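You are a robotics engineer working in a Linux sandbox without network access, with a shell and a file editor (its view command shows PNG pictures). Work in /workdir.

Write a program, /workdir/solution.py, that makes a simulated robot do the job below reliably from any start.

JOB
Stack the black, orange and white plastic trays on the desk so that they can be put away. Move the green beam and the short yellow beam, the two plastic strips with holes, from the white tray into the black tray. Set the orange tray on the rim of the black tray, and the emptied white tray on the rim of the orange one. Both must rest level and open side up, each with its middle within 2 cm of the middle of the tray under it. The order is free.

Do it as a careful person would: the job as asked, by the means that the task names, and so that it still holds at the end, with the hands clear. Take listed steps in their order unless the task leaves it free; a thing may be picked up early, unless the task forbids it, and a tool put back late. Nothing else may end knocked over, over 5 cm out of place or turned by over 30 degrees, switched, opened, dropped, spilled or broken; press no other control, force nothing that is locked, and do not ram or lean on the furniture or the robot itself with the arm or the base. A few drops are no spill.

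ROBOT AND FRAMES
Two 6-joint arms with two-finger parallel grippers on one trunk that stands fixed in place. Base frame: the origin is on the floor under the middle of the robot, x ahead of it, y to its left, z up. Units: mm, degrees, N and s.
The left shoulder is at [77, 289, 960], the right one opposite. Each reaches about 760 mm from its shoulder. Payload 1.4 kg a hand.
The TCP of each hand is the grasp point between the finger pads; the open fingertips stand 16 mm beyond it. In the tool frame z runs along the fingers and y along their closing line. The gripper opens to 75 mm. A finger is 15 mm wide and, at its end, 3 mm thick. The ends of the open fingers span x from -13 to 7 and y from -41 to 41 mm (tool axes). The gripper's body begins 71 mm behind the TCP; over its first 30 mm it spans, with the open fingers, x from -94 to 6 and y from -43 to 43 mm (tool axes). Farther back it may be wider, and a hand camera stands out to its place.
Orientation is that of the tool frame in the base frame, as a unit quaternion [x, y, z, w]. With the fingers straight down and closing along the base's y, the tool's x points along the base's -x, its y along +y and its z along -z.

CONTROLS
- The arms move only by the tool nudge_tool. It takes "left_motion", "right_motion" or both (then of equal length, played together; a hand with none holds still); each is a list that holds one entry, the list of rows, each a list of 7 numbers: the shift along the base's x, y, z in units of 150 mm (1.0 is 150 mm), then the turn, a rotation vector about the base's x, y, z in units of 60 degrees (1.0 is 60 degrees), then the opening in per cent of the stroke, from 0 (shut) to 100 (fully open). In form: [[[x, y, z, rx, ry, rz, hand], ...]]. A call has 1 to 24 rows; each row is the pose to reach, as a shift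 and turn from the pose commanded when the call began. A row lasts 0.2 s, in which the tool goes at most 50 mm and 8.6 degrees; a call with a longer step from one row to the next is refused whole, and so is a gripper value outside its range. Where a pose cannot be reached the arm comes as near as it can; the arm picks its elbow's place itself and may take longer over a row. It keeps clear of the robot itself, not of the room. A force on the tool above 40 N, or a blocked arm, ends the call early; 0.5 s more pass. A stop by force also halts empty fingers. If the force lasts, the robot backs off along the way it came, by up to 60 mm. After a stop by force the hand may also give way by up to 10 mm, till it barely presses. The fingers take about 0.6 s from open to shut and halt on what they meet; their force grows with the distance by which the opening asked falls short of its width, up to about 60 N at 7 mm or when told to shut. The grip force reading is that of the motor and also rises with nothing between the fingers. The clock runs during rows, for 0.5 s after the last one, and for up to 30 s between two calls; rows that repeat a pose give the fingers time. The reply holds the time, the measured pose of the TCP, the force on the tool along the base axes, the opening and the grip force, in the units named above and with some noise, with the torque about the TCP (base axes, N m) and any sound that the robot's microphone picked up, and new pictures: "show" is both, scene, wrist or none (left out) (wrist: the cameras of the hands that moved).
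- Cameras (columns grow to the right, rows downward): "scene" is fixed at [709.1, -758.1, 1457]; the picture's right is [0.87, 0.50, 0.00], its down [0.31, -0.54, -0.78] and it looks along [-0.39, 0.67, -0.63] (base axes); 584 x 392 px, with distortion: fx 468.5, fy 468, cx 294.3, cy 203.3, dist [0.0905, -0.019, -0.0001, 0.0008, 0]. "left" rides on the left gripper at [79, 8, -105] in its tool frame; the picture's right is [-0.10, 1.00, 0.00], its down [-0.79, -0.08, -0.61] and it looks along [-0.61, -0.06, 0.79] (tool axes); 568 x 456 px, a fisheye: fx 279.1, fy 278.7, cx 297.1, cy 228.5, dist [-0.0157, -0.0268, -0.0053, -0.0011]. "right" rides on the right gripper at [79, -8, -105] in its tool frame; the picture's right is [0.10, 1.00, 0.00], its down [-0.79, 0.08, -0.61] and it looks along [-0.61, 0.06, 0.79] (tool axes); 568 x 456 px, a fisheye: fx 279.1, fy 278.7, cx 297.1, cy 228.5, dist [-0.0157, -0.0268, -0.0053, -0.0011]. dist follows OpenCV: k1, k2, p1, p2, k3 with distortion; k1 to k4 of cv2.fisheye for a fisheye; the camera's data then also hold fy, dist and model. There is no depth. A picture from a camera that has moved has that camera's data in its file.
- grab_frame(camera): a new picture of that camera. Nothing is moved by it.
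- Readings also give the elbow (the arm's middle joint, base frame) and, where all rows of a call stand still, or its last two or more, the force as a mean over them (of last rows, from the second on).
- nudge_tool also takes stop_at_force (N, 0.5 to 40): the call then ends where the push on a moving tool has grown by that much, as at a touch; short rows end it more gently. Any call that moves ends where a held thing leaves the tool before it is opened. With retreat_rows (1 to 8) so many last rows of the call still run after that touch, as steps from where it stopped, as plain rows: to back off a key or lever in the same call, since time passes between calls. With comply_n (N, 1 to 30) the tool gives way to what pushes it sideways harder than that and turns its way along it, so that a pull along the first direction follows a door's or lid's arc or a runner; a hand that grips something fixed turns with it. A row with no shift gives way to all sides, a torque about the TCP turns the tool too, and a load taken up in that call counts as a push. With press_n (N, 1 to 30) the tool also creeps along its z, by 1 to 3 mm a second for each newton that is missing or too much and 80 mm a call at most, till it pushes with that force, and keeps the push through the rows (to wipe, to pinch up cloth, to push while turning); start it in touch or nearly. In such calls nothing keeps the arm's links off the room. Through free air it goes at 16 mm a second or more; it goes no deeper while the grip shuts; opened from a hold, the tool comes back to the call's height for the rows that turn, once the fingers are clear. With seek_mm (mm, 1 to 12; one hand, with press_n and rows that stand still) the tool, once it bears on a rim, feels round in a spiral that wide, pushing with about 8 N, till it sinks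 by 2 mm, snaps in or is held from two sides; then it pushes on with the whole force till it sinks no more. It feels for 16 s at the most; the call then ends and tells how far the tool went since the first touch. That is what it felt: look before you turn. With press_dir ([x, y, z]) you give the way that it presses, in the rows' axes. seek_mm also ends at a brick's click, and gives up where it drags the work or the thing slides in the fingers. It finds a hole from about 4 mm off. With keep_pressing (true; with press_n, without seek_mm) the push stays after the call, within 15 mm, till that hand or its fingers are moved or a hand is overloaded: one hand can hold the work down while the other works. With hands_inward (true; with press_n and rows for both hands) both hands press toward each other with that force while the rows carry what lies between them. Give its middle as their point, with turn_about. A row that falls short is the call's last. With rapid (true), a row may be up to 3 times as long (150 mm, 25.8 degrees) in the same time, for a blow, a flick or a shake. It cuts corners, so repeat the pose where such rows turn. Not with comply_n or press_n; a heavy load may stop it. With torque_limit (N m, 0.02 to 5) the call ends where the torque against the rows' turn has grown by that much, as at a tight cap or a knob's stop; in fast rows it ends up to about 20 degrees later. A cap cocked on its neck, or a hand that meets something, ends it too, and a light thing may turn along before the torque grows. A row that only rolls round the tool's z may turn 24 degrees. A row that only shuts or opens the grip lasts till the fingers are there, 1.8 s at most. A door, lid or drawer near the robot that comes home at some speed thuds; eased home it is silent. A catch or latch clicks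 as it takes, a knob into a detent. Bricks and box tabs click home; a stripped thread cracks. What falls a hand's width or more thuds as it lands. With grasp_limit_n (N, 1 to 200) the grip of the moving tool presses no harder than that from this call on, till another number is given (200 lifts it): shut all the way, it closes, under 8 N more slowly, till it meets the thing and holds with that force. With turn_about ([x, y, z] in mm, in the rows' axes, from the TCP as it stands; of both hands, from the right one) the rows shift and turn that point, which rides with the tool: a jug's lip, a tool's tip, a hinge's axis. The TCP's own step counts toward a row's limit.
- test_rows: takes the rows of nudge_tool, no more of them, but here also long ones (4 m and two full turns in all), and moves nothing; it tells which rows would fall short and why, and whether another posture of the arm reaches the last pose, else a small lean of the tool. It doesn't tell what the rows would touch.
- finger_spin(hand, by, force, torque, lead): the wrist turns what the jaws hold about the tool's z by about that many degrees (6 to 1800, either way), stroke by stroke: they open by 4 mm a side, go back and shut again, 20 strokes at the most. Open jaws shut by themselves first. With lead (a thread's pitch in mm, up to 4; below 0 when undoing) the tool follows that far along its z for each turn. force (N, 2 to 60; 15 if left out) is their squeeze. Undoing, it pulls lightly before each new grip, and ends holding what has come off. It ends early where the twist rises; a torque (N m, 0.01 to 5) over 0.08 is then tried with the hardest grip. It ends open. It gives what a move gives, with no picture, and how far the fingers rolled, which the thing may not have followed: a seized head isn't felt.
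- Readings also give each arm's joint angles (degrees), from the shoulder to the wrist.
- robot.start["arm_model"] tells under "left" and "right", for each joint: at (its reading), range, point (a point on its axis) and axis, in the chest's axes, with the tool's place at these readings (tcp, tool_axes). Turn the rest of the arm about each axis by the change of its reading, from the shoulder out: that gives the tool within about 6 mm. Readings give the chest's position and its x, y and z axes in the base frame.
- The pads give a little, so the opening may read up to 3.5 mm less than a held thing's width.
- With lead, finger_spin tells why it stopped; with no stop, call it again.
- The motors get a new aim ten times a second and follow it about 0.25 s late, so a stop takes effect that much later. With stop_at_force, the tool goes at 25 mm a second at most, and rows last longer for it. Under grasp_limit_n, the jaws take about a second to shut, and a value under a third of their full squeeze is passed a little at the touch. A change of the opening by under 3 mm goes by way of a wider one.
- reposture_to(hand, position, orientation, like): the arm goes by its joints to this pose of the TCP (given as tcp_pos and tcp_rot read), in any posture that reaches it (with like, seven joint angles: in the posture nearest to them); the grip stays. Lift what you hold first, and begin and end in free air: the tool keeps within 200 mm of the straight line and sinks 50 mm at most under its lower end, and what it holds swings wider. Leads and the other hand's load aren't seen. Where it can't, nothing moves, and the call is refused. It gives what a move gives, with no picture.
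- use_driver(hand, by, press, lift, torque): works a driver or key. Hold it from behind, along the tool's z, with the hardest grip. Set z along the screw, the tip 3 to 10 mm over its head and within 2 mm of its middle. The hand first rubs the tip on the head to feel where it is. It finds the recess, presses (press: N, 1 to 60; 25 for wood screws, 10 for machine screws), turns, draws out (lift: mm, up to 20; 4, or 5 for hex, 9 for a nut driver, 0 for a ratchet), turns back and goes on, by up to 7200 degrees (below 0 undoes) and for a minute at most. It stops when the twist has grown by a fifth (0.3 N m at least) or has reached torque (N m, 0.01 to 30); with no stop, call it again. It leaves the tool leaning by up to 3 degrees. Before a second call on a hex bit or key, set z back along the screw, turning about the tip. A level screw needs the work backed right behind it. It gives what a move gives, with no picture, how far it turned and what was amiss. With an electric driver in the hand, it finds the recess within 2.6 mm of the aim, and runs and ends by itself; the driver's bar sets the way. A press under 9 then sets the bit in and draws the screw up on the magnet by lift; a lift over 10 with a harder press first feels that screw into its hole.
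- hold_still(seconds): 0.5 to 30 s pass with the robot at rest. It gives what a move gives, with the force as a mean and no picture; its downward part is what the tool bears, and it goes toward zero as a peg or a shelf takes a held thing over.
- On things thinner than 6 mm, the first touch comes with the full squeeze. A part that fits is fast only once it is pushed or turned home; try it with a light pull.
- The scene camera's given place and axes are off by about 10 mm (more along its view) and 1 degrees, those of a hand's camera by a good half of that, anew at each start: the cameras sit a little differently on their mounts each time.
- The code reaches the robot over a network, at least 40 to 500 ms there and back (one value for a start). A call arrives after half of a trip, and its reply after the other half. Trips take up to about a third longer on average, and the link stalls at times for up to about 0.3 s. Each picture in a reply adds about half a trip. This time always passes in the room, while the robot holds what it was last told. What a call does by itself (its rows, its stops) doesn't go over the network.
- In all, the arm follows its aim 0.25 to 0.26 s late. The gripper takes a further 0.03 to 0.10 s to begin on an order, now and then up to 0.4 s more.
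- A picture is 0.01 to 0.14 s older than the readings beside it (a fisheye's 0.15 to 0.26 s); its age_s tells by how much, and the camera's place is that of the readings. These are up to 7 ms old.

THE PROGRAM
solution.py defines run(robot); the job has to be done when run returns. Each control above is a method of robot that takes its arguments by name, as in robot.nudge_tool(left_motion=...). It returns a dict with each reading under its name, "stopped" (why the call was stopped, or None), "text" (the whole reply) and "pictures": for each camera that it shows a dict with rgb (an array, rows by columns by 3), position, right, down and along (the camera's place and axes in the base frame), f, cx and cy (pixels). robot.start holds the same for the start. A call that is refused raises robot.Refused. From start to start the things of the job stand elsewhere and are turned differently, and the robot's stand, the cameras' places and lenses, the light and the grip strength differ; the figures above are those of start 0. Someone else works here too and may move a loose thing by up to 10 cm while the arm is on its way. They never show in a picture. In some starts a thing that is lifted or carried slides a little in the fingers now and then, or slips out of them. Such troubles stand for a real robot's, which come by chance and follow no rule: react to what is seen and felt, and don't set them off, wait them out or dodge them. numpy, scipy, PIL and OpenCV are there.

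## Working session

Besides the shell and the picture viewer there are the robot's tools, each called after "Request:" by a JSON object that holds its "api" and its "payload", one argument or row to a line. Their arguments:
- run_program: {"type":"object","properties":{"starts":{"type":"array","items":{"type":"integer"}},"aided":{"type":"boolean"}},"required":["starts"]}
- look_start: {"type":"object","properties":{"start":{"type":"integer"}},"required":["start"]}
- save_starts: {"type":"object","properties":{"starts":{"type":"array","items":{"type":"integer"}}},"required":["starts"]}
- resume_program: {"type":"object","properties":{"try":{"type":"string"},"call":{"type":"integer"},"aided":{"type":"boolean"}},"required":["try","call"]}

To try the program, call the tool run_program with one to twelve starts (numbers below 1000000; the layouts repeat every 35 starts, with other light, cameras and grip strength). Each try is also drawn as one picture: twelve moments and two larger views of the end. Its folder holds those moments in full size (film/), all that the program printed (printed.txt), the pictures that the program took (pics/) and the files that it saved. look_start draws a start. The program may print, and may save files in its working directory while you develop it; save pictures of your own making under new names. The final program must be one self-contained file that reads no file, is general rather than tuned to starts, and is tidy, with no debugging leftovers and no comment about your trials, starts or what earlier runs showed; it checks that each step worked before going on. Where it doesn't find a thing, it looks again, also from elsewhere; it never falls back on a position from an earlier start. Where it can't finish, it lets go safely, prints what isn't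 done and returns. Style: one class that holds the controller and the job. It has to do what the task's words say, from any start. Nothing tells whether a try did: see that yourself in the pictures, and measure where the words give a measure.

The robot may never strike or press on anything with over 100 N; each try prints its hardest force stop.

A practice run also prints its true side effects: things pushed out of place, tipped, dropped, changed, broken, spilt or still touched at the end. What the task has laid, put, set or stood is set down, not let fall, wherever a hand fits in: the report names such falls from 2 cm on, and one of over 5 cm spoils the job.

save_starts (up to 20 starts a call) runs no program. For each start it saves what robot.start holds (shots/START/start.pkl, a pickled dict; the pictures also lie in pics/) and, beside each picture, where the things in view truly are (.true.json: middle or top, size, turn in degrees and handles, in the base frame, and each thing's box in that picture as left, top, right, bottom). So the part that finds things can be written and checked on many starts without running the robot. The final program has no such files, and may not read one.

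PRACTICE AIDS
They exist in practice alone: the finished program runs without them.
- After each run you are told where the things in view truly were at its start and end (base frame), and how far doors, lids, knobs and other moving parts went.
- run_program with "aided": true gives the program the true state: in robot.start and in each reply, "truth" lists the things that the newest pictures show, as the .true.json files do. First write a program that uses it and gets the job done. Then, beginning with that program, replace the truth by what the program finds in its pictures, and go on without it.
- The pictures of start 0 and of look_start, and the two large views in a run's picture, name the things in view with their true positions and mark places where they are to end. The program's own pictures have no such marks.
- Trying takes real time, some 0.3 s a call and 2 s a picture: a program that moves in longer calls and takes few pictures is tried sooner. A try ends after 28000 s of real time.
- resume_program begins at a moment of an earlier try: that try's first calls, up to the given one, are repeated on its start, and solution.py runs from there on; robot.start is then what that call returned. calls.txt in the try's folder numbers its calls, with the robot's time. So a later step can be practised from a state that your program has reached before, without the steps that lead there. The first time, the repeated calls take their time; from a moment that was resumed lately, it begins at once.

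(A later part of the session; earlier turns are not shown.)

```bash
cd /workdir; cat src/c_arm.py src/d0_class.py
```

```text
# ---------------------------------------------------------------- arms and room to move

def make_arm(start, hand):
    """An arm's measures from its model, and what is learnt about it on the way.

    Its joints here: azimuth, shoulder from upright, elbow from straight, wrist pitch, wrist yaw, roll."""
    model = start["arm_model"][hand]
    real = [i for i, axis in enumerate(model["axis"]) if np.any(axis)]
    point, axis, limits = (np.array(model[key], float)[real] for key in ("point", "axis", "range"))
    point, tcp = point + start["chest position"], np.add(model["tcp"], start["chest position"])
    wrist = point[4] + axis[4] * ((point[5] - point[4]) @ axis[4])
    arm = SimpleNamespace(
        base=np.r_[point[0, :2], point[1, 2]], shoulder=norm(point[1, :2] - point[0, :2]),
        links=norm(np.diff([*point[1:4], wrist], axis=0)), wrist=np.array(model["tool_axes"]) @ (wrist - tcp))
    joints = joints_for(arm, pose(tcp, np.array(model["tool_axes"]).T))[0]
    arm.limits = limits + (joints - np.array(model["at"])[real])[:, None]
    arm.limits[[0, 2, 4, 5]] = [-100, 100], [8, 150], limits[4] - limits[4].mean(), limits[5]
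    return arm


def joints_for(arm, tools):
    """Joint angles for tool poses, and by how many mm the arm could still stretch."""
    wrist = tools[..., :3, :3] @ arm.wrist + tools[..., :3, 3] - arm.base
    azimuth = np.arctan2(wrist[..., 1], wrist[..., 0])
    local = turn(np.multiply.outer(-np.degrees(azimuth), Z)) @ tools[..., :3, :3]
    pitch = np.arctan2(local[..., 0, 2], local[..., 2, 2]) % (2 * np.pi)
    yaw = np.arcsin(np.clip(-local[..., 1, 2], -1, 1))
    roll = np.arctan2(local[..., 1, 0], local[..., 1, 1])
    upper, lower, last = arm.links
    out = norm(wrist[..., :2]) - arm.shoulder - last * np.sin(pitch)
    up = wrist[..., 2] - last * np.cos(pitch)
    span = np.hypot(out, up)
    elbow = np.arccos(np.clip((span ** 2 - upper ** 2 - lower ** 2) / (2 * upper * lower), -1, 0.99))
    shoulder = np.arctan2(out, up) - np.arctan2(lower * np.sin(elbow), upper + lower * np.cos(elbow))
    joints = np.stack([azimuth, shoulder, elbow, pitch - shoulder - elbow, yaw, roll], -1)
    return np.degrees(joints), upper + lower - span


def arm_chain(arm, joints):
    """The tool's pose for these joint angles, and the places of shoulder, elbow and both wrist joints."""
    rotation = turn(np.multiply.outer(joints[..., 0], Z))
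    points = [arm.base + arm.shoulder * rotation[..., 0]]
    for index, length in enumerate(arm.links):
        rotation = rotation @ turn(np.multiply.outer(joints[..., index + 1], Y))
        points.append(points[-1] + length * rotation[..., 2])
    rotation = rotation @ turn(np.multiply.outer(joints[..., 4], X)) @ turn(np.multiply.outer(joints[..., 5], Z))
    return pose(points[-1] - rotation @ arm.wrist, rotation), points


def arm_balls(arm, tools):
    """Balls that enclose the hand and the forearm: middles and radii."""
    hand = np.array([[-5, 0, -5, 25], [-20, 0, -45, 45], [-15, 0, -85, 50], [-65, 0, -85, 50],
                     [75, 0, -110, 25], [-44, 0, -135, 45], [-60, 0, -175, 60]])
    _, (_, elbow, wrist, _) = arm_chain(arm, joints_for(arm, tools)[0])
    forearm = np.stack([wrist + share * (elbow - wrist) for share in (0, 0.25, 0.5, 0.75, 1)], -2)
    return np.concatenate([place(tools, hand[:, :3]), forearm], -2), np.r_[hand[:, 3], [50] * 5]


def pointing(heading, lean, side=0.0):
    """Tool orientation: fingers down, camera facing the heading, leaning that way and to the side."""
    heading, lean, side = np.broadcast_arrays(heading, lean, side)
    return (turn(np.multiply.outer(heading, Z)) @ turn(np.multiply.outer(-lean, Y))
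            @ turn(np.multiply.outer(side, X)) @ np.diag([-1.0, 1.0, -1.0]))


def pointing_angles(tool):
    return Rotation.from_matrix(tool[:3, :3] * [-1, 1, -1]).as_euler("ZYX", degrees=True) * [1, -1, 1]


def raised(frame, height):
    return pose(frame[..., :3, 3] + np.multiply.outer(height, Z), frame[..., :3, :3])


def lack(value, wanted, scale):
    """Cost of a value that falls short of what is wanted."""
    return (np.maximum(wanted - value, 0) / scale) ** 2


def into(frame, points):
    return (points - frame[:3, 3]) @ frame[:3, :3]


def outside_tray(local):
    """Signed distance, seen from above, of points in a tray's frame from its outline."""
    beyond = np.abs(local[..., :2]) - (TRAY_HALF - TRAY_CORNER)
    return norm(np.maximum(beyond, 0)) + np.minimum(beyond.max(-1), 0) - TRAY_CORNER


def on_desk(point):
    return ((point[:2] > DESK_AREA[:, 0]) & (point[:2] < DESK_AREA[:, 1])).all()


def gap_to_walls(tray, points):
    local = into(tray, points)
    aside = np.maximum(np.abs(outside_tray(local) + TRAY_WALL / 2) - TRAY_WALL / 2, 0)
    return np.hypot(aside, np.maximum(local[..., 2] - TRAY_HEIGHT, 0))


def beam_axis(colour, count=7):
    """Points along a beam's axis; its pose is that of the middle of its underside."""
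    return np.outer(np.linspace(-0.5, 0.5, count), X * (BEAM_LENGTH[colour] - BEAM_WIDTH)) + BEAM_WIDTH / 2 * Z


def hand_probes(opening):
    """Small balls on the fingers, the gripper's body and the camera: middles and radii."""
    edges = np.vstack([np.linspace(a, b, 7) for a, b in (
        ([7, 0, 16], [7, 0, -62]), ([-5, 0, 16], [-55, 0, -62]), ([7, 2, 16], [7, 23, -50]), ([-5, 2, 16], [-45, 23, -50]))])
    fingers = np.vstack([edges + opening / 2 * Y, (edges + opening / 2 * Y) * [1, -1, 1]])
    others = np.vstack([grid([7, -45, -94], [-45, 0, 45], [-68], [0]), [[79, 0, -108, 22], [40, 0, -115, 12]]])
    return np.vstack([fingers, others[:, :3]]), np.r_[np.zeros(len(fingers)), others[:, 3]]


def cheapest(random, cost, low, high, count=4000):
    """The numbers between these bounds that cost least, and their cost."""
    low, high = np.array(low, float), np.array(high, float)
    tries = random.uniform(low, high, (count, len(low)))
    for scale in (0.1, 0.06, 0.03, 0.015):
        best = tries[np.argsort(cost(tries))[:40]]
        near = np.repeat(best, 25, 0)
        tries = np.vstack([best, np.clip(near + random.normal(0, scale, near.shape) * (high - low), low, high)])
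    costs = cost(tries)
    return tries[costs.argmin()], costs.min()


PARKED = {"left": pose([330, 350, 930], pointing(0, 10)), "right": pose([330, -350, 930], pointing(0, 10))}


class TrayStacker:
    """Drives both arms, keeps track of the things on the desk and does the job.

    A step that goes wrong raises RuntimeError; the job then lets go, looks anew and goes on from what it sees."""

    def __init__(self, robot):
        self.robot = robot
        self.random = np.random.default_rng(0)
        self.trays, self.beams, self.ball = {}, {}, None
        self.last_seen = {}                   # where the things that have been lost were last
        self.homes = {}                       # where the trays that have been lifted stood on the desk
        self.arms = {hand: make_arm(robot.start, hand) for hand in HANDS}
        self.read(robot.start)
        for hand, arm in self.arms.items():
            view = make_view(robot.start["pictures"][hand])
            arm.command, arm.opening, arm.lag = arm.reading, STROKE, JOINT_LAG.copy()
            arm.twist, arm.shift, arm.known = np.eye(3), np.zeros(3), False
            arm.stated_mount = np.linalg.inv(arm.reading) @ view.camera
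            arm.finger_looks, arm.load = [], None
            self.calibrate(hand, view)

    # ------------------------------------------------------------ what is known

    def top(self):
        """The height of the highest thing on the desk; a tray whose place is not known may lie on top."""
        rims = [place(tray, tray_shell())[:, 2].max() for tray in self.trays.values()]
        return max(DESK + 2 * BALL_RADIUS, max(rims, default=DESK) + TRAY_HEIGHT * (len(TRAYS) - len(rims)))

    def poses_of(self, colour):
        return self.trays if colour in TRAYS else self.beams

    def nearest_trays(self, point):
        return sorted(self.trays, key=lambda colour: norm(self.trays[colour][:2, 3] - point[:2]))

    def holder(self, colour):
        """The tray in which a beam lies; None if it lies elsewhere."""
        for name, tray in self.trays.items():
            local = into(tray, self.beams[colour][:3, 3])
            if outside_tray(local) < 0 and abs(local[2] - TRAY_FLOOR) < 12:
                return name
        return None

    def put_away(self, colour):
        """Whether a beam lies in the black tray with both its ends."""
        return (colour in self.beams and self.holder(colour) == "black"
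                and outside_tray(into(self.trays["black"], place(self.beams[colour], beam_axis(colour)))).max() < 0)

    def pile(self, colour):
        """A tray and those over and under it, from the top down."""
        near = [name for name, tray in self.trays.items() if norm(tray[:2, 3] - self.trays[colour][:2, 3]) < 110]
        return sorted(near, key=lambda name: -self.trays[name][2, 3])

    def covered(self, colour):
        return self.trays[self.pile(colour)[0]][2, 3] > self.trays[colour][2, 3] + 8

    def rests_on(self, colour, under):
        if colour not in self.trays or under not in self.trays:
            return False
        offset = into(self.trays[under], self.trays[colour][:3, 3])
        return (norm(offset[:2]) < (ALLOWED if self.covered(colour) else CENTRED)
                and abs(offset[2] - TRAY_HEIGHT) < 8 and tilt_of(self.trays[colour]) < 4)

    def set_tray(self, colour, tray, alone=False):
        """Note a tray's pose; the beams in it go along, and the rest of its pile unless it has moved alone."""
        change = tray @ np.linalg.inv(self.trays[colour])
        names = [colour] if alone or tilt_of(change) > 0.1 or abs(change[2, 3]) > 1 else self.pile(colour)
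        for beam in self.beams:
            if self.holder(beam) in names:
                self.beams[beam] = change @ self.beams[beam]
        for name in names:
            self.trays[name] = change @ self.trays[name]

    def lose(self, colour, why):
        """Forget where a thing is, so that it is sought again, and give up the step."""
        if colour in self.poses_of(colour):
            self.last_seen[colour] = self.poses_of(colour).pop(colour)[:3, 3]
        raise RuntimeError(f"the {name_of(colour)} {why}")

    # ------------------------------------------------------------ moving

    def read(self, reply):
        for hand, arm in self.arms.items():
            arm.reading = pose(reply[f"{hand}_tcp_pos"], Rotation.from_quat(reply[f"{hand}_tcp_rot"]).as_matrix())
            arm.width = reply[f"{hand}_grip_width"]

    def tool(self, hand):
        """The hand's true pose: its reading with the error that the camera has shown."""
        arm = self.arms[hand]
        return pose(arm.reading[:3, 3] + arm.shift, arm.reading[:3, :3] @ arm.twist)

    def as_read(self, hand, tools):
        arm = self.arms[hand]
        return pose(tools[..., :3, 3] - arm.shift, tools[..., :3, :3] @ arm.twist.T)

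    def play(self, hand, commands):
        """Send commanded poses to an arm, in rows and calls of the allowed length."""
        arm = self.arms[hand]
        rows, last = [], arm.command
        for command in commands:
            step = step_between(last, command)
            count = int(max(norm(step[:3]) / 45, norm(step[3:]) / 7)) + 1
            rows += [moved(last, step * (i + 1) / count) for i in range(count)]
            last = command
        for part in np.array_split(np.array(rows), -(-len(rows) // 24)):
            steps = step_between(arm.command, part) / [150, 150, 150, 60, 60, 60]
            motion = np.c_[steps, np.full(len(part), 100 * arm.opening / STROKE)].tolist()
            before = self.tool(hand)
            reply = self.robot.nudge_tool(**{f"{hand}_motion": [motion]})
            self.read(reply)
            hindered = reply["stopped"] or "out of reach" in reply["text"] and \
                norm(step_between(arm.reading, part[-1]) / [25, 25, 25, 6, 6, 6]) > 1
            arm.command = arm.reading if hindered else part[-1]
            self.check_grip(hand, before)
            if hindered:
                raise RuntimeError(f"the {hand} arm did not get there: {reply['stopped'] or 'out of reach'}")

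    def check_grip(self, hand, before):
        """Give up the step if the hand has lost its load since it was at this pose."""
        arm = self.arms[hand]
        if arm.load and arm.width < arm.load.least_width:
            load, arm.load = arm.load, None
            self.last_seen[load.colour] = ((before + self.tool(hand)) / 2 @ np.linalg.inv(load.grip))[:3, 3]
            self.lose(load.colour, "has slipped out of the fingers")

    def move(self, hand, *goals, pace=1.0, pivot=np.zeros(3), touching=False):
        """Go through these true poses, a point of the tool in straight lines, leading each joint by its friction."""
        arm = self.arms[hand]
        path = [self.tool(hand)]
        for goal in goals:
            ends = np.array([np.r_[place(tool, [pivot])[0], pointing_angles(tool)] for tool in (path[-1], goal)])
            change = ends[1] - ends[0]
            count = int(max(norm(change[:3]) / 26, norm(change[3:]) / 5.2) / pace) + 2
            shares = np.arange(1, count + 1) / count
            for at in ends[0] + np.outer(shares - 0.08 * np.sin(2 * np.pi * shares), change):
                rotation = pointing(*at[3:])
                path.append(pose(at[:3] - rotation @ pivot, rotation))
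        joints = np.clip(joints_for(arm, self.as_read(hand, np.array(path)))[0], *(arm.limits + [2, -2]).T)
        lead = joints_for(arm, arm.command)[0] - joints[0]
        aims = []
        for before, after in zip(joints, joints[1:]):
            lead = np.clip(lead + 8 * (after - before), *arm.lag)
            aims.append(after + lead)
        self.play(hand, arm_chain(arm, np.array(aims + aims[-1:]))[0])
        missed = joints[-1] - joints_for(arm, arm.reading)[0]
        if not touching and np.abs(missed).max() < 2.5:
            lag = arm.lag + np.clip(missed, -1, 1) * (0.4 * (lead == arm.lag) + 0.15)
            arm.lag = np.sort(np.clip(lag, JOINT_LAG - 1.2, JOINT_LAG + 1.2), 0)

    def set_opening(self, hand, opening):
        arm = self.arms[hand]
        arm.opening = opening
        self.play(hand, [arm.command] * 2)

    def rise(self, hand):
        """Draw the hand straight up, clear of everything on the desk."""
        lacking = self.top() + 40 - self.tool(hand)[2, 3]
        if lacking > 10:
            self.move(hand, raised(self.tool(hand), lacking), pace=0.7)

    def travel(self, hand, goal, opening=STROKE, polite=True):
        """Take the empty hand to a pose, over the top of everything on the desk."""
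        self.rise(hand)
        if polite:
            self.make_way(hand, goal)
        self.arms[hand].opening = opening
        lacking = self.top() + 40 - goal[2, 3]
        self.move(hand, *([raised(goal, lacking)] if lacking > 15 else []), goal)

    def make_way(self, hand, goal):
        """Send the other arm aside if it stands where this one is going."""
        other = OTHER[hand]
        if not self.arms[other].load and self.gap_to(self.swept(hand, [self.tool(hand), goal]), other, self.tool(other)) < 45:
            self.park(other)

    def park(self, hand):
        if norm(self.tool(hand)[:3, 3] - PARKED[hand][:3, 3]) > 40:
            self.travel(hand, PARKED[hand], polite=False)

    def swept(self, hand, tools):
        """Balls that enclose an arm on its way through these poses."""
        middles, radii = arm_balls(self.arms[hand], np.array(tools))
        middles = np.concatenate([np.linspace(a, b, 4) for a, b in zip(middles, middles[1:])] + [middles[-1:]])
        return middles.reshape(-1, 3), np.tile(radii, len(middles))

    def gap_to(self, balls, hand, tools):
        middles, radii = arm_balls(self.arms[hand], tools)
        return (norm(middles[..., None, :] - balls[0]) - radii[:, None] - balls[1]).min((-1, -2))

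    # ------------------------------------------------------------ looking

    def calibrate(self, hand, view):
        """Find the camera's true seat on the hand from where it sees the fingers."""
        arm = self.arms[hand]
        arm.finger_looks.append((view, view.camera @ np.linalg.inv(arm.stated_mount), arm.width))
        arm.mount = pose(mount_error(arm.finger_looks)) @ arm.stated_mount
        arm.outlook = SimpleNamespace(**{**vars(view), "camera": arm.mount})
        for part in hand_parts(STROKE):
            arm.outlook.hidden = arm.outlook.hidden | cover(arm.outlook, part, 10)

    def look(self, camera):
        """A new view, with its camera's pose corrected and the robot's hands masked."""
        view = make_view(self.robot.grab_frame(camera=camera)["pictures"][camera])
        view.hand = camera if camera in HANDS else None
        if view.hand:
            arm = self.arms[camera]
            arm.reading = view.camera @ np.linalg.inv(arm.stated_mount)
            if arm.width > 30 and len(arm.finger_looks) < 3:
                self.calibrate(camera, SimpleNamespace(**vars(view)))
            view.camera = self.tool(camera) @ arm.mount
        for hand, arm in self.arms.items():
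            for part in hand_parts(arm.width):
                view.hidden = view.hidden | cover(view, place(self.tool(hand), part), 3 if hand == camera else 6)
        return view

    def behind(self, view, colour, guess, held=None):
        """The view with what the trays on top of this one cover masked."""
        masked = SimpleNamespace(**vars(view))
        for tray in [tray for other, tray in self.trays.items() if other != colour] + ([] if held is None else [held]):
            if tray[2, 3] > guess[2, 3] + 8:
                masked.hidden = masked.hidden | cover(view, place(tray, tray_shell()), 3)
        return masked

    def sight(self, view, colour, guess, doubts, held=None):
        """Fit a tray near a guess, with ever wider doubts; a wider one has to fit clearly better. None if none fits."""
        masked, best = self.behind(view, colour, guess, held), None
        for covariance in doubts:
            fit = fit_tray_near(masked, colour, guess, covariance)
            if fit and fit.in_view > 0.25 and fit.score > (best.score + 0.06 if best else FAIR_FIT[colour]):
                best = fit
            if best and best.score > GOOD_FIT[colour] + 0.1:
                break
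        return best

    def register(self, view, colour, anew=False, held=None):
        """Find a tray in a hand's view and, as it stands level, the error of that hand's reading.

        Its place is noted if it has moved or is to be measured anew. Returns whether it was found."""
        arm, guess = self.arms[view.hand], self.trays[colour]
        pivot, swing = self.tool(view.hand)[:3, 3], 2.2 if arm.known else 3.5
        doubts = [doubt(guess, 10, 6, 0.1, 2, pivot, swing), doubt(guess, 50, 6, 0.1, 8, pivot, swing)]
        if anew and colour in self.last_seen:
            doubts.append(doubt(guess, 25, 20, 10, 15))
        fit = self.sight(view, colour, guess, doubts, held)
        if not fit:
            return False
        if tilt_of(fit.pose) > LEANING and colour in self.last_seen:
            self.set_tray(colour, fit.pose)
            return True
        rotation = turn(np.degrees(np.cross(fit.pose[:3, 2], Z)))
        left = yaw_of(guess) - yaw_near(pose(pivot, rotation) @ fit.pose, guess)
        stayed = norm(fit.pose[:2, 3] - guess[:2, 3]) < 32 and abs(left) < 9
        if stayed:
            rotation = turn(left * (0.4 if arm.known else 1.0) * Z) @ rotation
        mend = pose(pivot - rotation @ pivot, rotation)
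        found = mend @ fit.pose
        shift = np.r_[guess[:2, 3], tier_height(found[2, 3])] - found[:3, 3]
        if anew or not stayed:
            shift[:2] = -arm.shift[:2] if anew else 0
        arm.twist = arm.reading[:3, :3].T @ rotation @ arm.reading[:3, :3] @ arm.twist
        arm.shift, arm.known = arm.shift + shift, True
        view.camera = pose(shift) @ mend @ view.camera
        self.set_tray(colour, level_pose(found[:3, 3] + shift, yaw_near(found, guess)), alone=not stayed)
        return True

    def refit(self, view, colour, shift, held=None):
        """The pose of a level tray in a view whose camera is known well; None if it is not seen there."""
        guess = self.trays[colour]
        fit = self.sight(view, colour, guess, [doubt(guess, shift, 1.5, 0.7, 2), doubt(guess, 45, 1.5, 0.7, 8)], held)
        if fit and (fit.score > GOOD_FIT[colour] or norm(fit.pose[:2, 3] - guess[:2, 3]) < 3 * shift):
            return level_pose([*fit.pose[:2, 3], guess[2, 3]], yaw_near(fit.pose, guess))
        return None

    def follow(self, view, colour, held=None):
        """Note it if a watched tray has shifted."""
        tray = self.refit(view, colour, 3, held)
        if tray is not None and norm(tray[:3, 3] - self.trays[colour][:3, 3]) > 4:
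            self.set_tray(colour, tray, alone=True)

    def search_tray(self, view, colour):
        """Look for a tray all over the desk and, if it has been lost, also on and against the others."""
        spots = grid(np.arange(*DESK_AREA[0], 12), np.arange(*DESK_AREA[1], 12), [DESK])
        around = project(view, spots[:, None] + grid([-60, 0, 60], [-60, 0, 60], [20]))
        spots = spots[sample(view.colours[colour] & (view.hidden == 0), around).sum(1) > 1.5]
        seeds = level_pose(spots[:, None], np.arange(0, 180, 12.0)).reshape(-1, 4, 4)
        slide = view.camera[:3, 2] * (8 if view.hand else 30)
        fits = [fit_tray(view, colour, seeds, None, doubt(None, 15, 6, 2.5 if view.hand else 0.7, 10, slide=slide))]
        for tray in self.trays.values() if colour in self.last_seen else ():
            steps = self.random.uniform([-170, -170, 10, -22, -22, 0], [170, 170, 45, 22, 22, 180], (25000, 6))
            seeds = moved(level_pose(tray[:3, 3], steps[:, 5]), steps * [1, 1, 1, 1, 1, 0])
            fits.append(fit_tray(view, colour, seeds, None, doubt(None, 15, 20, 10, 10)))
        fits = [fit for fit in fits if fit and fit.score > GOOD_FIT[colour] and fit.in_view > 0.45]
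        if fits:
            tray = max(fits, key=lambda fit: fit.score - 0.04 * (tilt_of(fit.pose) > LEANING)).pose
            if tilt_of(tray) < LEANING or colour not in self.last_seen:
                height = tier_height(tray[2, 3]) if colour in self.last_seen else DESK
                tray = level_pose(at_height(view, tray[:3, 3] - view.camera[:3, 3], height), yaw_of(tray))
            self.trays[colour] = tray

    def find_beam(self, view, colour):
        """Find a beam that lies in a tray or on the desk; returns whether it was found."""
        length, best = BEAM_LENGTH[colour], None
        floors = sorted(self.trays.values(), key=lambda tray: -tray[2, 3])
        for sights in blobs(view, colour):
            for tray in floors + [None]:
                floor = DESK if tray is None else tray[2, 3] + TRAY_FLOOR
                points = at_height(view, sights, floor + BEAM_WIDTH / 2)
                if tray is None or outside_tray(into(tray, points.mean(0))) < 0:
                    break
            flat = points[:, :2] - points[:, :2].mean(0)
            along = np.r_[np.linalg.eigh(flat.T @ flat)[1][:, 1], 0]
            across = np.cross(Z, along)
            ends, sides = np.percentile(points @ along, [0.5, 99.5]), np.percentile(points @ across, [3, 97])
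            parallax = BEAM_WIDTH * 0.8 * abs(sights.mean(0) @ np.c_[along, across]) / -sights[:, 2].mean()
            blur = 1.5 * norm(points.mean(0) - view.camera[:3, 3]) / view.focal[0]
            seen, width = np.r_[np.diff(ends), np.diff(sides)] - parallax - blur
            middle = ends.mean() * along + sides.mean() * across + floor * Z
            if not (0.4 * length < seen < length + 20 and 0 < width < 17 and seen > 1.8 * width and on_desk(middle)):
                continue
            if colour in self.beams and seen < length - 6:
                slack = (length - seen) / 2
                middle += along * np.clip((self.beams[colour][:3, 3] - middle) @ along, -slack, slack)
            misfit = abs(seen - length) / length + abs(width - BEAM_WIDTH) / 20
            if best is None or misfit < best[0]:
                heading = np.degrees(np.arctan2(along[1], along[0]))
                former = yaw_of(self.beams[colour]) if colour in self.beams else 0.0
                best = misfit, level_pose(middle, former + (heading - former + 90) % 180 - 90)
        if best:
            self.beams[colour] = best[1]
        return best is not None

    def find_ball(self, view):
        """Note the red ball, which rolls off at a touch, if it is in full view."""
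        for sights in blobs(view, "red"):
            middle = at_height(view, sights.mean(0), DESK + BALL_RADIUS)
            radius = np.sqrt(len(sights) / np.pi) / view.focal[0] * norm(middle - view.camera[:3, 3])
            if 0.75 < radius / BALL_RADIUS < 1.4 and on_desk(middle + 60 * Y):
                self.ball = middle

    def viewpoint(self, hand, points, elevation, distance, balls=None):
        """A pose from which the hand's camera sees these points, and its cost.

        The balls enclose the other arm on its way, from where it is now to where it is to work."""
        arm, now, top = self.arms[hand], self.tool(hand), self.top()
        middle = points.mean(0)
        radial = np.degrees(np.arctan2(*(middle - arm.base)[1::-1]))

        def poses(numbers):
            bearing, steep, away, aside, lean = numbers.T
            eye = middle - away[:, None] * (turn(np.outer(bearing, Z)) @ turn(np.outer(steep, Y)))[..., 0]
            rotation = pointing(bearing + aside, lean)
            return pose(eye - rotation @ arm.mount[:3, 3], rotation)

        def cost(numbers):
            tools = poses(numbers)
            pixels = project(arm.outlook, place(np.linalg.inv(tools), points))
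            total = 25 * sample(arm.outlook.hidden, pixels, 1.0).mean(1)
            total += lack(-norm(pixels - arm.outlook.centre).max(1), -190, 40)
            total += ((numbers[:, 1] - elevation) / 12) ** 2 + ((numbers[:, 2] - distance) / 60) ** 2
            total += self.strain(hand, tools) + lack(tools[:, 2, 3], top + 45, 8) + lack(-tools[:, 0, 3], -660, 20)
            total += (np.abs(yaw_of(tools @ FLIP) - yaw_of(now @ FLIP)) / 120) ** 2
            if balls is not None:
                total += lack(self.gap_to(balls, hand, tools), 75, 12)
                for share in (0.35, 0.7):
                    passed = moved(now, share * step_between(now, tools))
                    total += lack(self.gap_to((balls[0][:12], balls[1][:12]), hand, passed), 55, 10)
                eyes = place(tools, [arm.mount[:3, 3]])
                sights, offsets = points - eyes, balls[0][-12:] - eyes
                depth = np.clip(offsets @ np.swapaxes(unit(sights), 1, 2), 0, norm(sights)[:, None])
                miss = norm(offsets[:, :, None] - depth[..., None] * unit(sights)[:, None])
                total += 8 * (miss < 0.8 * balls[1][-12:, None]).any(1).mean(1)
            return total

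        low, high = [radial - 100, 22, 190, -35, 0], [radial + 100, 80, 480, 35, 50]
        numbers, total = cheapest(self.random, cost, low, high, 1500)
        return poses(numbers[None])[0], total
```

```bash
cd /workdir; cat src/d_plan.py
```

```text
    # ------------------------------------------------------------ planning

    def strain(self, hand, tools, rise=0.0):
        """Cost of tool poses near the end of the arm's reach or of a joint's range."""
        arm = self.arms[hand]
        joints, stretch = joints_for(arm, self.as_read(hand, tools))
        room = np.minimum(joints - arm.limits[:, 0], arm.limits[:, 1] - joints)[..., [1, 3, 4, 5]]
        cost = lack(stretch, 50, 25) + lack(stretch, 20, 3) + (lack(room, 14, 8) + lack(room, 6, 1.2)).sum(-1)
        return np.maximum(cost, self.strain(hand, raised(tools, rise))) if rise else cost

    def crowding(self, tools, opening, without=()):
        """Cost of tool poses at which the hand comes near the things on the desk."""
        probes, radii = hand_probes(opening)
        points = place(tools, probes)
        gaps = [np.where(radii > 0, points[..., 2] - DESK - 8, np.inf)]
        gaps += [gap_to_walls(tray, points) for colour, tray in self.trays.items() if colour not in without]
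        for colour, beam in self.beams.items():
            if colour not in without:
                gaps.append(norm(points[..., None, :] - place(beam, beam_axis(colour))).min(-1) - BEAM_WIDTH / 2)
        if self.ball is not None:
            gaps.append(norm(points - self.ball) - BALL_RADIUS - 15)
        gap = (np.min(gaps, 0) - radii).min(-1)
        return lack(gap, 15, 8) + lack(gap, 7, 2)

    def tray_grips(self, numbers):
        """Tool poses in a tray's frame: which wall and way round, lean, place along the wall."""
        choice, lean, share = np.minimum(numbers[:, 0], 7.9).astype(int), numbers[:, 1], numbers[:, 2]
        wall = 90.0 * (choice // 2)
        heading = wall + np.where(choice % 2, 90, -90)
        across, along = TRAY_HALF[choice // 2 % 2], TRAY_HALF[1 - choice // 2 % 2]
        back = share * (along - 36)
        position = ((across - TRAY_WALL / 2)[:, None] * turn(np.outer(wall, Z))[..., 0]
                    - back[:, None] * turn(np.outer(heading, Z))[..., 0] + TRAY_GRIP_HEIGHT * Z)
        return pose(position, pointing(heading, lean)), (lean / 25) ** 2 + (back / 35) ** 2 + (across - 65) / 60

    def tray_goals(self, hand, colour, under, grips, turns):
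        """Poses of a tray on the rim of another, turned against it so that it bridges the opening, and their cost.

        With none under it, the tray goes back to where it stood on the desk."""
        if under is None:
            goals = self.homes[colour] @ level_pose(np.zeros(3), 180 * np.round(turns / 180))
            return goals, self.strain(hand, goals @ grips, 100) + self.crowding(goals @ grips, TRAY_RELEASE)
        goals = self.trays[under] @ level_pose(TRAY_HEIGHT * Z, turns)
        crossing = 90 - np.abs(turns % 180 - 90)
        return goals, self.strain(hand, goals @ grips, 25) + lack(crossing, 90, 55) + lack(crossing, 32, 4)

    def plan_tray(self, hand, colour, under):
        """The best grip of this hand on a tray that is to go on another, and its cost."""
        tray = self.trays[colour]

        def cost(numbers):
            grips, awkward = self.tray_grips(numbers)
            goals, at_goal = self.tray_goals(hand, colour, under, grips, numbers[:, 3])
            tools = tray @ grips
            swing = np.abs(yaw_of(goals @ grips @ FLIP) - yaw_of(tools @ FLIP)) / 100
            across = (goals[:, 1, 3] - tray[1, 3]) * np.sign(self.arms[hand].base[1]) > 100
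            return (awkward + at_goal + swing ** 2 + 4 * across
                    + self.strain(hand, tools, 90) + self.crowding(tools, TRAY_OPENING))

        numbers, total = cheapest(self.random, cost, [0, 0, 0, -180], [8, 46, 1, 180])
        return self.tray_grips(numbers[None])[0][0], total

    def beam_grips(self, colour, numbers):
        """Tool poses in a beam's frame: way round, lean, lean to the side, place along the beam."""
        heading, lean, side, back = 180.0 * (numbers[:, 0] > 1), numbers[:, 1], numbers[:, 2], numbers[:, 3]
        rotation = pointing(heading, lean, side)
        back = back * (BEAM_LENGTH[colour] / 2 - 14)
        position = -back[:, None] * turn(np.outer(heading, Z))[..., 0] - rotation @ [1, 0, 11]
        tips = place(pose(position, rotation), grid([7, -5], [-8, 8], [16]))
        grips = raised(pose(position, rotation), 2 - tips[..., 2].min(-1))
        return grips, (lean / 25) ** 2 + (side / 8) ** 2 + (back / 25) ** 2

    def beam_goals(self, hand, colour, grips, numbers):
        """Poses of a beam in the black tray (x, y, turn, roll, pitch), and their cost."""
        tray = self.trays["black"]
        goals = tray @ level_pose(np.c_[numbers[:, :2], np.full(len(numbers), TRAY_FLOOR)], numbers[:, 2])
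        goals = goals @ pose(np.zeros(3), turn(np.c_[numbers[:, 3:5], np.zeros(len(numbers))]))
        axis = place(goals, beam_axis(colour))
        goals = raised(goals, tray[2, 3] + TRAY_FLOOR + BEAM_WIDTH / 2 - axis[..., 2].min(-1))
        room = -outside_tray(into(tray, axis)).max(-1) - TRAY_WALL - BEAM_WIDTH / 2
        for other, beam in self.beams.items():
            if other != colour:
                room = np.minimum(room, norm(axis[..., None, :] - place(beam, beam_axis(other))).min((-1, -2)) - BEAM_WIDTH)
        tools = goals @ grips
        return goals, (self.strain(hand, tools, 55) + self.crowding(tools, BEAM_RELEASE, [colour])
                       + lack(room, 22, 12) + lack(room, 9, 2) + (numbers[:, 3] / 12) ** 2 + (numbers[:, 4] / 5) ** 2)

    def plan_beam(self, hand, colour):
        """The best grip of this hand on a beam that is to go into the black tray, and its cost."""
        def cost(numbers):
            grips, awkward = self.beam_grips(colour, numbers)
            seated, _ = self.beam_grips(colour, numbers * (np.arange(numbers.shape[1]) != 2))
            tools = self.beams[colour] @ grips
            return (awkward + self.beam_goals(hand, colour, seated, numbers[:, 4:])[1]
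                    + self.strain(hand, tools, 75) + self.crowding(tools, BEAM_OPENING, [colour]))

        numbers, total = cheapest(self.random, cost, [0, 0, -16, 0, *-BEAM_GOAL_RANGE], [2, 42, 16, 1, *BEAM_GOAL_RANGE], 8000)
        return self.beam_grips(colour, numbers[None])[0][0], total
```

```bash
cd /workdir; cat src/e_job.py; cat dev/tail.py; cat dev/drop.py
```

```text
    # ------------------------------------------------------------ finding things

    def missing(self):
        return [colour for colour in (*TRAYS, *BEAM_LENGTH) if colour not in self.poses_of(colour)]

    def lookouts(self):
        """Views of the desk: from the fixed camera or where a thing was lost, then from ever other places."""
        spots = [self.last_seen[colour] * [1, 1, 0] for colour in self.missing() if colour in self.last_seen]
        if not spots:
            yield self.look("scene")
            self.withdraw()
            yield self.look("scene")
        for spot in [*spots, *grid([500, 620], [-240, -60, 100, 320], [0])]:
            points = spot + grid([-110, 110], [-110, 110], [DESK, self.top() - TRAY_HEIGHT])
            nearer, farther = HANDS if spot[1] > 90 else HANDS[::-1]
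            for hand in [nearer] + [farther] * int(abs(spot[1]) < 150):
                self.travel(hand, self.viewpoint(hand, points, 65, 300)[0])
                view = self.look(hand)
                any(self.register(view, colour) for colour in self.nearest_trays(spot)[:2])
                yield view

    def survey(self):
        """Look for what is missing till all is found."""
        for view in self.lookouts():
            self.find_ball(view)
            for colour in self.missing():
                (self.search_tray if colour in TRAYS else self.find_beam)(view, colour)
            if not self.missing():
                return
        raise LookupError("not found: " + ", ".join(map(name_of, self.missing())))

    def landmark(self, colour):
        """The tray by which a hand finds its way to a thing."""
        return colour if colour in TRAYS else self.holder(colour) or self.nearest_trays(self.beams[colour][:3, 3])[0]

    def inspect(self, hand, colour):
        """Measure a tray or a beam from above, and what lies round it."""
        tray = self.landmark(colour)
        loose = colour != tray and not self.holder(colour)
        points = place(self.beams[colour], grid([-70, 70], [-70, 70], [0])) if loose else place(self.trays[tray], tray_shell(10))
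        self.travel(hand, self.viewpoint(hand, points, 62, 230)[0])
        view = self.look(hand)
        if self.register(view, tray, anew=not loose):
            for other, frame in self.trays.items():
                if 110 < norm(frame[:2, 3] - self.trays[tray][:2, 3]) < 330 and tilt_of(frame) < 1 and not self.covered(other):
                    frame = self.refit(view, other, 12)
                    if frame is not None:
                        self.set_tray(other, frame)
        elif not loose:
            self.lose(tray, "is not where it was")
        self.find_ball(view)
        for beam in list(self.beams):
            if self.landmark(beam) == tray and not self.covered(tray) and not self.find_beam(view, beam) and beam == colour:
                self.lose(beam, "is not where it was")

    # ------------------------------------------------------------ handling

    def choose_hand(self, plan, colour, *goal):
        """The hand for which a step is planned best."""
        return min(HANDS, key=lambda hand: plan(hand, colour, *goal)[1])

    def hover_height(self, hand, grip, least=50.0):
        """How far over a grip the hand stops, so that its camera looks down on the thing."""
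        return max(least, HOVER_EYE - (grip @ self.arms[hand].mount)[2, 3])

    def descend(self, hand, goal, height, look):
        """Go down from this height to goal(0); wherever the camera is high enough, look and correct the way."""
        for stop, tolerance in [(height, 6)] + [(20, 4)] * int(HOVER_EYE - height + 20 > LOW_EYE):
            if stop < height:
                self.move(hand, goal(height - 10), goal(stop), pace=0.5)
            for _ in range(3):
                if not look(self.look(hand)) and stop == height:
                    raise RuntimeError("a thing is not where it was")
                miss = step_between(self.tool(hand), goal(stop))
                if norm(miss[:3]) > 40 or norm(miss[3:]) > 15:
                    raise RuntimeError("a thing has been moved")
                if abs(miss[:3] @ goal(stop)[:3, 1]) < tolerance and norm(miss[:3]) < 2 * tolerance:
                    break
                self.move(hand, goal(stop), pace=0.5)
        self.move(hand, goal(stop - 10), goal(0), pace=0.45, touching=True)

    def reach_for(self, hand, colour, plan, *goal):
        """Measure a thing, choose a grip and take the open fingers over it; returns the grip."""
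        self.inspect(hand, colour)
        grip, _ = plan(hand, colour, *goal)
        over = self.poses_of(colour)[colour] @ raised(grip, self.hover_height(hand, grip))
        self.travel(hand, over, TRAY_OPENING if colour in TRAYS else BEAM_OPENING)
        return grip

    def grasp(self, hand, colour, grip):
        """Come down round a thing and shut the fingers on it."""
        arm, poses, tray = self.arms[hand], self.poses_of(colour), self.landmark(colour)

        def look(view):
            return self.register(view, tray) | (colour != tray and self.find_beam(view, colour))

        self.descend(hand, lambda height: poses[colour] @ raised(grip, height), self.hover_height(hand, grip), look)
        opening, (least, most) = arm.opening, WALL_GRIP if colour in TRAYS else BEAM_GRIP
        self.set_opening(hand, 0)
        if not least < arm.width < most:
            self.set_opening(hand, opening)
            raise RuntimeError(f"the fingers have missed the {name_of(colour)}")
        if colour in TRAYS:
            self.homes.setdefault(colour, poses[colour])
        else:
            grip = pose(grip[:3, 3] * [1, 0, 1], pointing(*pointing_angles(grip)[:2]))
        arm.load = SimpleNamespace(colour=colour, grip=grip, least_width=least, former=poses.pop(colour), taken_at=arm.reading)

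    def release(self, hand, frame):
        """Let go of what the hand has set down at this pose, and draw the hand out."""
        arm = self.arms[hand]
        colour, arm.load = arm.load.colour, None
        self.poses_of(colour)[colour] = frame
        self.set_opening(hand, TRAY_RELEASE if colour in TRAYS else BEAM_RELEASE)
        self.rise(hand)

    def carry_height(self, colour):
        """The height at which a thing's underside clears all rims."""
        rims = max(place(tray, tray_shell())[:, 2].max() for tray in self.trays.values())
        return rims + (TRAY_CLEARANCE if colour in TRAYS else BEAM_CLEARANCE)

    def lift(self, hand):
        """Raise or lower the load to the height at which it is carried."""
        load = self.arms[hand].load
        underside = tray_shell() if load.colour in TRAYS else beam_axis(load.colour) * [1, 1, 0]
        lowest = place(self.tool(hand) @ np.linalg.inv(load.grip), underside)[:, 2].min()
        self.move(hand, raised(self.tool(hand), self.carry_height(load.colour) - lowest), pace=0.6)

    def put_back(self, hand):
        """Set a held thing down where it was taken from, or on whatever it meets there."""
        arm = self.arms[hand]
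        load = arm.load
        goal = pose(load.taken_at[:3, 3] + arm.shift, load.taken_at[:3, :3] @ arm.twist)
        if norm(goal[:2, 3] - self.tool(hand)[:2, 3]) > 12:
            self.lift(hand)
            height = max(self.carry_height(load.colour) - load.former[2, 3], 0)
            self.move(hand, raised(goal, height), pace=0.7, pivot=np.linalg.inv(load.grip)[:3, 3])
        try:
            self.move(hand, goal, pace=0.4, touching=True)
        finally:
            if arm.load:
                self.release(hand, load.former)

    def withdraw(self):
        """Set down what is held and park both arms; one that is hemmed in has another turn after the other."""
        for hand in 2 * sorted(HANDS, key=lambda hand: bool(self.arms[hand].load)):
            try:
                if self.arms[hand].load:
                    self.put_back(hand)
                self.park(hand)
            except (RuntimeError, self.robot.Refused) as trouble:
                print(trouble)

    # ------------------------------------------------------------ the beams

    def lay_beam(self, hand, colour):
        """Carry the held beam over the black tray and lay it on the floor, clear of the walls and the other beam."""
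        grip = self.arms[hand].load.grip
        height = self.hover_height(hand, raised(grip, 20), TRAY_HEIGHT - TRAY_FLOOR + BEAM_CLEARANCE)

        def goal(over):
            return raised(self.beam_goals(hand, colour, grip, numbers[None])[0][0] @ grip, over)

        self.lift(hand)
        for _ in range(3):
            planned = self.trays["black"]
            numbers, _ = cheapest(self.random, lambda tries: self.beam_goals(hand, colour, grip, tries)[1],
                                  -BEAM_GOAL_RANGE, BEAM_GOAL_RANGE)
            over = goal(max(height, self.carry_height(colour) - DESK - TRAY_FLOOR))
            self.make_way(hand, over)
            self.move(hand, over, pivot=np.linalg.inv(grip)[:3, 3])
            self.register(self.look(hand), "black")
            if norm(self.trays["black"][:3, 3] - planned[:3, 3]) < 1:
                break
        self.descend(hand, goal, height, lambda view: self.register(view, "black"))
        self.release(hand, goal(0) @ np.linalg.inv(grip))

    def move_beam(self, colour):
        hand = self.choose_hand(self.plan_beam, colour)
        self.grasp(hand, colour, self.reach_for(hand, colour, self.plan_beam))
        self.lay_beam(hand, colour)
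        self.inspect(hand, colour)

    # ------------------------------------------------------------ the trays

    def tray_goal(self, hand, colour, under, grip):
        goals, costs = self.tray_goals(hand, colour, under, grip, np.arange(-180.0, 180.0))
        return goals[costs.argmin()]

    def watch(self, hand, under, goal, grip, held=None):
        """Set the other hand's camera on the tray on which this hand is to set another, if there is room for it."""
        other = OTHER[hand]
        shells = np.vstack([place(frame, tray_shell(8)) for frame in (self.trays[under], raised(goal, 20))])
        balls = self.swept(hand, [self.tool(hand), raised(goal @ grip, 60), goal @ grip])
        viewpoint, cost = self.viewpoint(other, shells, 40, 300, balls)
        note("viewpoint", viewpoint[:3, 3], float(cost))
        if cost > 14 and held is None:
            self.park(other)
            return False
        self.travel(other, viewpoint, polite=False)
        if not self.register(self.look(other), under, held=held):
            self.lose(under, "is not where it was")
        return True

    def set_tray_on(self, hand, colour, under, watched):
        """Carry the held tray over another and lower it on to the rim, led by the other hand's camera."""
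        load = self.arms[hand].load
        seat = np.linalg.inv(self.trays[under]) @ self.tray_goal(hand, colour, under, load.grip)
        self.lift(hand)
        heights = [self.carry_height(colour) - self.trays[under][2, 3] - TRAY_HEIGHT]
        for _ in range(10):
            self.move(hand, *(raised(self.trays[under] @ seat @ load.grip, height) for height in heights),
                      pace=1.0 if heights[0] > 25 else 0.4, pivot=np.linalg.inv(load.grip)[:3, 3], touching=heights[-1] < 0)
            guess = self.tool(hand) @ np.linalg.inv(load.grip)
            watched = watched or self.watch(hand, under, self.trays[under] @ seat, load.grip, guess)
            view = self.look(OTHER[hand])
            fit = self.sight(view, colour, guess, [doubt(guess, 12, 6, 3, 4), doubt(guess, 25, 15, 12, 10)])
            if not fit:
                raise RuntimeError(f"the {colour} tray is not to be seen in the hand")
            self.follow(view, under, fit.pose)
            held, goal = fit.pose.copy(), self.trays[under] @ seat
            gap, tilt = held[2, 3] - goal[2, 3], tilt_of(held)
            rests = heights[-1] < 0 and abs(gap) < 12 and tilt < 3.5
            if rests:                         # the rim's height tells the distance better than the picture does
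                held[:3, 3] = at_height(view, held[:3, 3] - view.camera[:3, 3], goal[2, 3])
            load.grip, aside = np.linalg.inv(held) @ self.tool(hand), norm(held[:2, 3] - goal[:2, 3])
            note("held", fit.score, gap, step_between(goal, held))
            if rests and aside < 6.5:
                self.release(hand, level_pose(held[:3, 3], yaw_of(held)))
                return
            if aside > 15 or tilt > 5:
                heights = [22]
            elif rests:
                heights = [8, -5]
            else:
                heights = [10] if aside > 5 or tilt > 2 or gap > 18 else [-5]
        raise RuntimeError(f"the {colour} tray does not come to rest on the {under} one")

    def stack(self, colour, under):
        hand = self.choose_hand(self.plan_tray, colour, under)
        grip = self.reach_for(hand, colour, self.plan_tray, under)
        watched = self.watch(hand, under, self.tray_goal(hand, colour, under, grip), grip)
        self.grasp(hand, colour, grip)
        self.set_tray_on(hand, colour, under, watched)
        self.park(hand)
        view = self.look(OTHER[hand])
        tray = self.refit(view, colour, 6)
        if tray is None:
            self.lose(colour, "is not where it was set")
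        self.set_tray(colour, tray, alone=True)
        self.follow(view, under)
        note("seat", into(self.trays[under], tray[:3, 3]) @ self.trays[under][:3, :3].T)

    def set_aside(self, colour):
        """Take a tray off the pile and set it down where it stood at first."""
        if colour not in self.homes:
            raise LookupError(f"no place is known for the {colour} tray, which is in the way")
        hand = self.choose_hand(self.plan_tray, colour, None)
        self.grasp(hand, colour, self.reach_for(hand, colour, self.plan_tray, None))
        load = self.arms[hand].load
        load.former = self.tray_goal(hand, colour, None, load.grip)
        load.taken_at = self.as_read(hand, load.former @ load.grip)
        self.put_back(hand)

    # ------------------------------------------------------------ the job

    def left_to_do(self):
        """What is not done, in words."""
        return ([f"the {colour} beam is not in the black tray" for colour in BEAM_LENGTH if not self.put_away(colour)]
                + [f"the {colour} tray is not on the {under} one" for colour, under in STACK if not self.rests_on(colour, under)])

    def next_step(self):
        """Do the first step that is not done, or first clear what lies in its way."""
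        beams = [colour for colour in BEAM_LENGTH if not self.put_away(colour)]
        if beams:
            in_the_way = [self.pile(tray)[0] for tray in ("black", self.holder(beams[0]) or "black") if self.covered(tray)]
            return self.set_aside(in_the_way[0]) if in_the_way else self.move_beam(beams[0])
        colour, under = next(pair for pair in STACK if not self.rests_on(*pair))
        in_the_way = [self.pile(tray)[0] for tray in (colour, under) if self.covered(tray) and self.pile(tray)[0] != colour]
        return self.set_aside(in_the_way[0]) if in_the_way else self.stack(colour, under)

    def run(self):
        for _ in range(MOST_STEPS):
            try:
                if self.missing():
                    self.survey()
                if not self.arms["right"].known:
                    self.inspect("right", "black")
                if not self.left_to_do():
                    break
                self.next_step()
            except (RuntimeError, self.robot.Refused) as trouble:
                print(trouble)
                self.withdraw()
                if any(arm.load for arm in self.arms.values()):
                    break
            except LookupError as trouble:
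                print(trouble)
                break
        self.withdraw()
        print("; ".join(self.left_to_do()) or "done")


def run(robot):
    TrayStacker(robot).run()


# ======== development only ========
import pickle as _pk, traceback as _tb, time as _tm
_LOG=[]; _TXT=[]
np.set_printoptions(precision=1,suppress=True,linewidth=200)
def note(*a): _TXT.append('  '+' '.join('%.2f'%x if isinstance(x,float) else str(x) for x in a))
def _meddle(k): return k
class _Proxy:
    def __init__(s,r): s._r=r; s.start=r.start; s.Refused=r.Refused; s.n=0; _LOG.append(dict(r.start))
    def __getattr__(s,n):
        f=getattr(s._r,n)
        def g(**k):
            if n=='nudge_tool': k=_meddle(k)
            r=f(**k); s.n+=1; d=dict(r); d['call']=n; d['args']=k; _LOG.append(d)
            if n=='grab_frame': _TXT.append(f"[{s.n}] look {k['camera']}")
            elif 'time_s' in r:
                h='left' if 'left_motion' in k else 'right'
                _TXT.append(f"[{s.n}] t={r['time_s']} {h} rows={len(k.get(h+'_motion',[[]])[0])} p={r[h+'_tcp_pos']} F={r[h+'_contact_force']} w={r[h+'_grip_width']}"+(f" STOP {r['stopped']}" if r['stopped'] else ''))
            return r
        return g
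def _wrap(name,after):
    f=getattr(TrayStacker,name)
    def g(self,*a,**k):
        r=f(self,*a,**k); after(self,r,*a,**k); return r
    setattr(TrayStacker,name,g)
def _p(T): return np.r_[T[:3,3],yaw_of(T)]
_wrap('move',lambda s,r,h,*g,**k: note('miss',step_between(s.tool(h),g[-1]),'ang',pointing_angles(g[-1])))
_wrap('register',lambda s,r,v,c,**k: note('register',c,r,_p(s.trays[c]),'twist',turn_of(s.arms[v.hand].twist),'shift',s.arms[v.hand].shift))
_wrap('find_ball',lambda s,r,v: note('ball',s.ball))
_wrap('find_beam',lambda s,r,v,c: note('beam',c,r,_p(s.beams[c]) if c in s.beams else None))
_wrap('plan_beam',lambda s,r,*a: note('plan',*a,r[0][:3,3],pointing_angles(r[0]),float(r[1])))
_wrap('plan_tray',lambda s,r,*a: note('plan',*a,r[0][:3,3],pointing_angles(r[0]),float(r[1])))
_fit=fit_tray
def fit_tray(view,colour,*a):
    r=_fit(view,colour,*a)
    note('fit',colour,*([float(r.score),float(r.in_view),_p(r.pose),'tilt %.1f'%tilt_of(r.pose),r.spread] if r else [None]))
    if r and _LOG: _LOG[-1].setdefault('fits',[]).append((colour,r.pose,view.camera.copy(),r.score,np.packbits(view.hidden)))
    return r
_print=print
def print(*a): _print(*a,'[%d]'%(len(_LOG)-1)); _TXT.append('PRINT '+' '.join(map(str,a)))
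_run=run
def run(robot):
    t0=_tm.process_time()
    try: _run(_Proxy(robot))
    except Exception: _TXT.append(_tb.format_exc()); _print(_tb.format_exc()[-120:])
    finally:
        _TXT.append('cpu %.0f'%(_tm.process_time()-t0))
        _pk.dump(_LOG,open('log.pkl','wb')); open('trace.txt','w').write('\n'.join(_TXT)+'\n')
# ---- development only: open the fingers for a moment during a carry
import os as _os
_R=np.random.default_rng(int.from_bytes(_os.urandom(4),'little')); _DONE=set(); _ME=[]
_init=TrayStacker.__init__
def _i(s,r): _ME.append(s); _init(s,r)
TrayStacker.__init__=_i
def _meddle(k):
    (key,(rows,)),=k.items(); arm=_ME[0].arms[key.split('_')[0]]
    if arm.load and arm.load.colour in _WHAT and arm.load.colour not in _DONE and len(rows)>8 and np.hypot(*rows[-1][:2])>0.5:
        _DONE.add(arm.load.colour); i=int(_R.uniform(*_WHEN)*(len(rows)-1))
        hold=[rows[i][:6]+[25 if arm.load.colour in TRAYS else 22]]*3
        rows=rows[:i+1]+hold+rows[i+1:]+[rows[-1]]*2
        if len(rows)>24: return k if _DONE.discard(arm.load.colour) is None else k
        note('FORCED DROP',arm.load.colour,i,len(rows)); return {key:[rows]}
    return k
```

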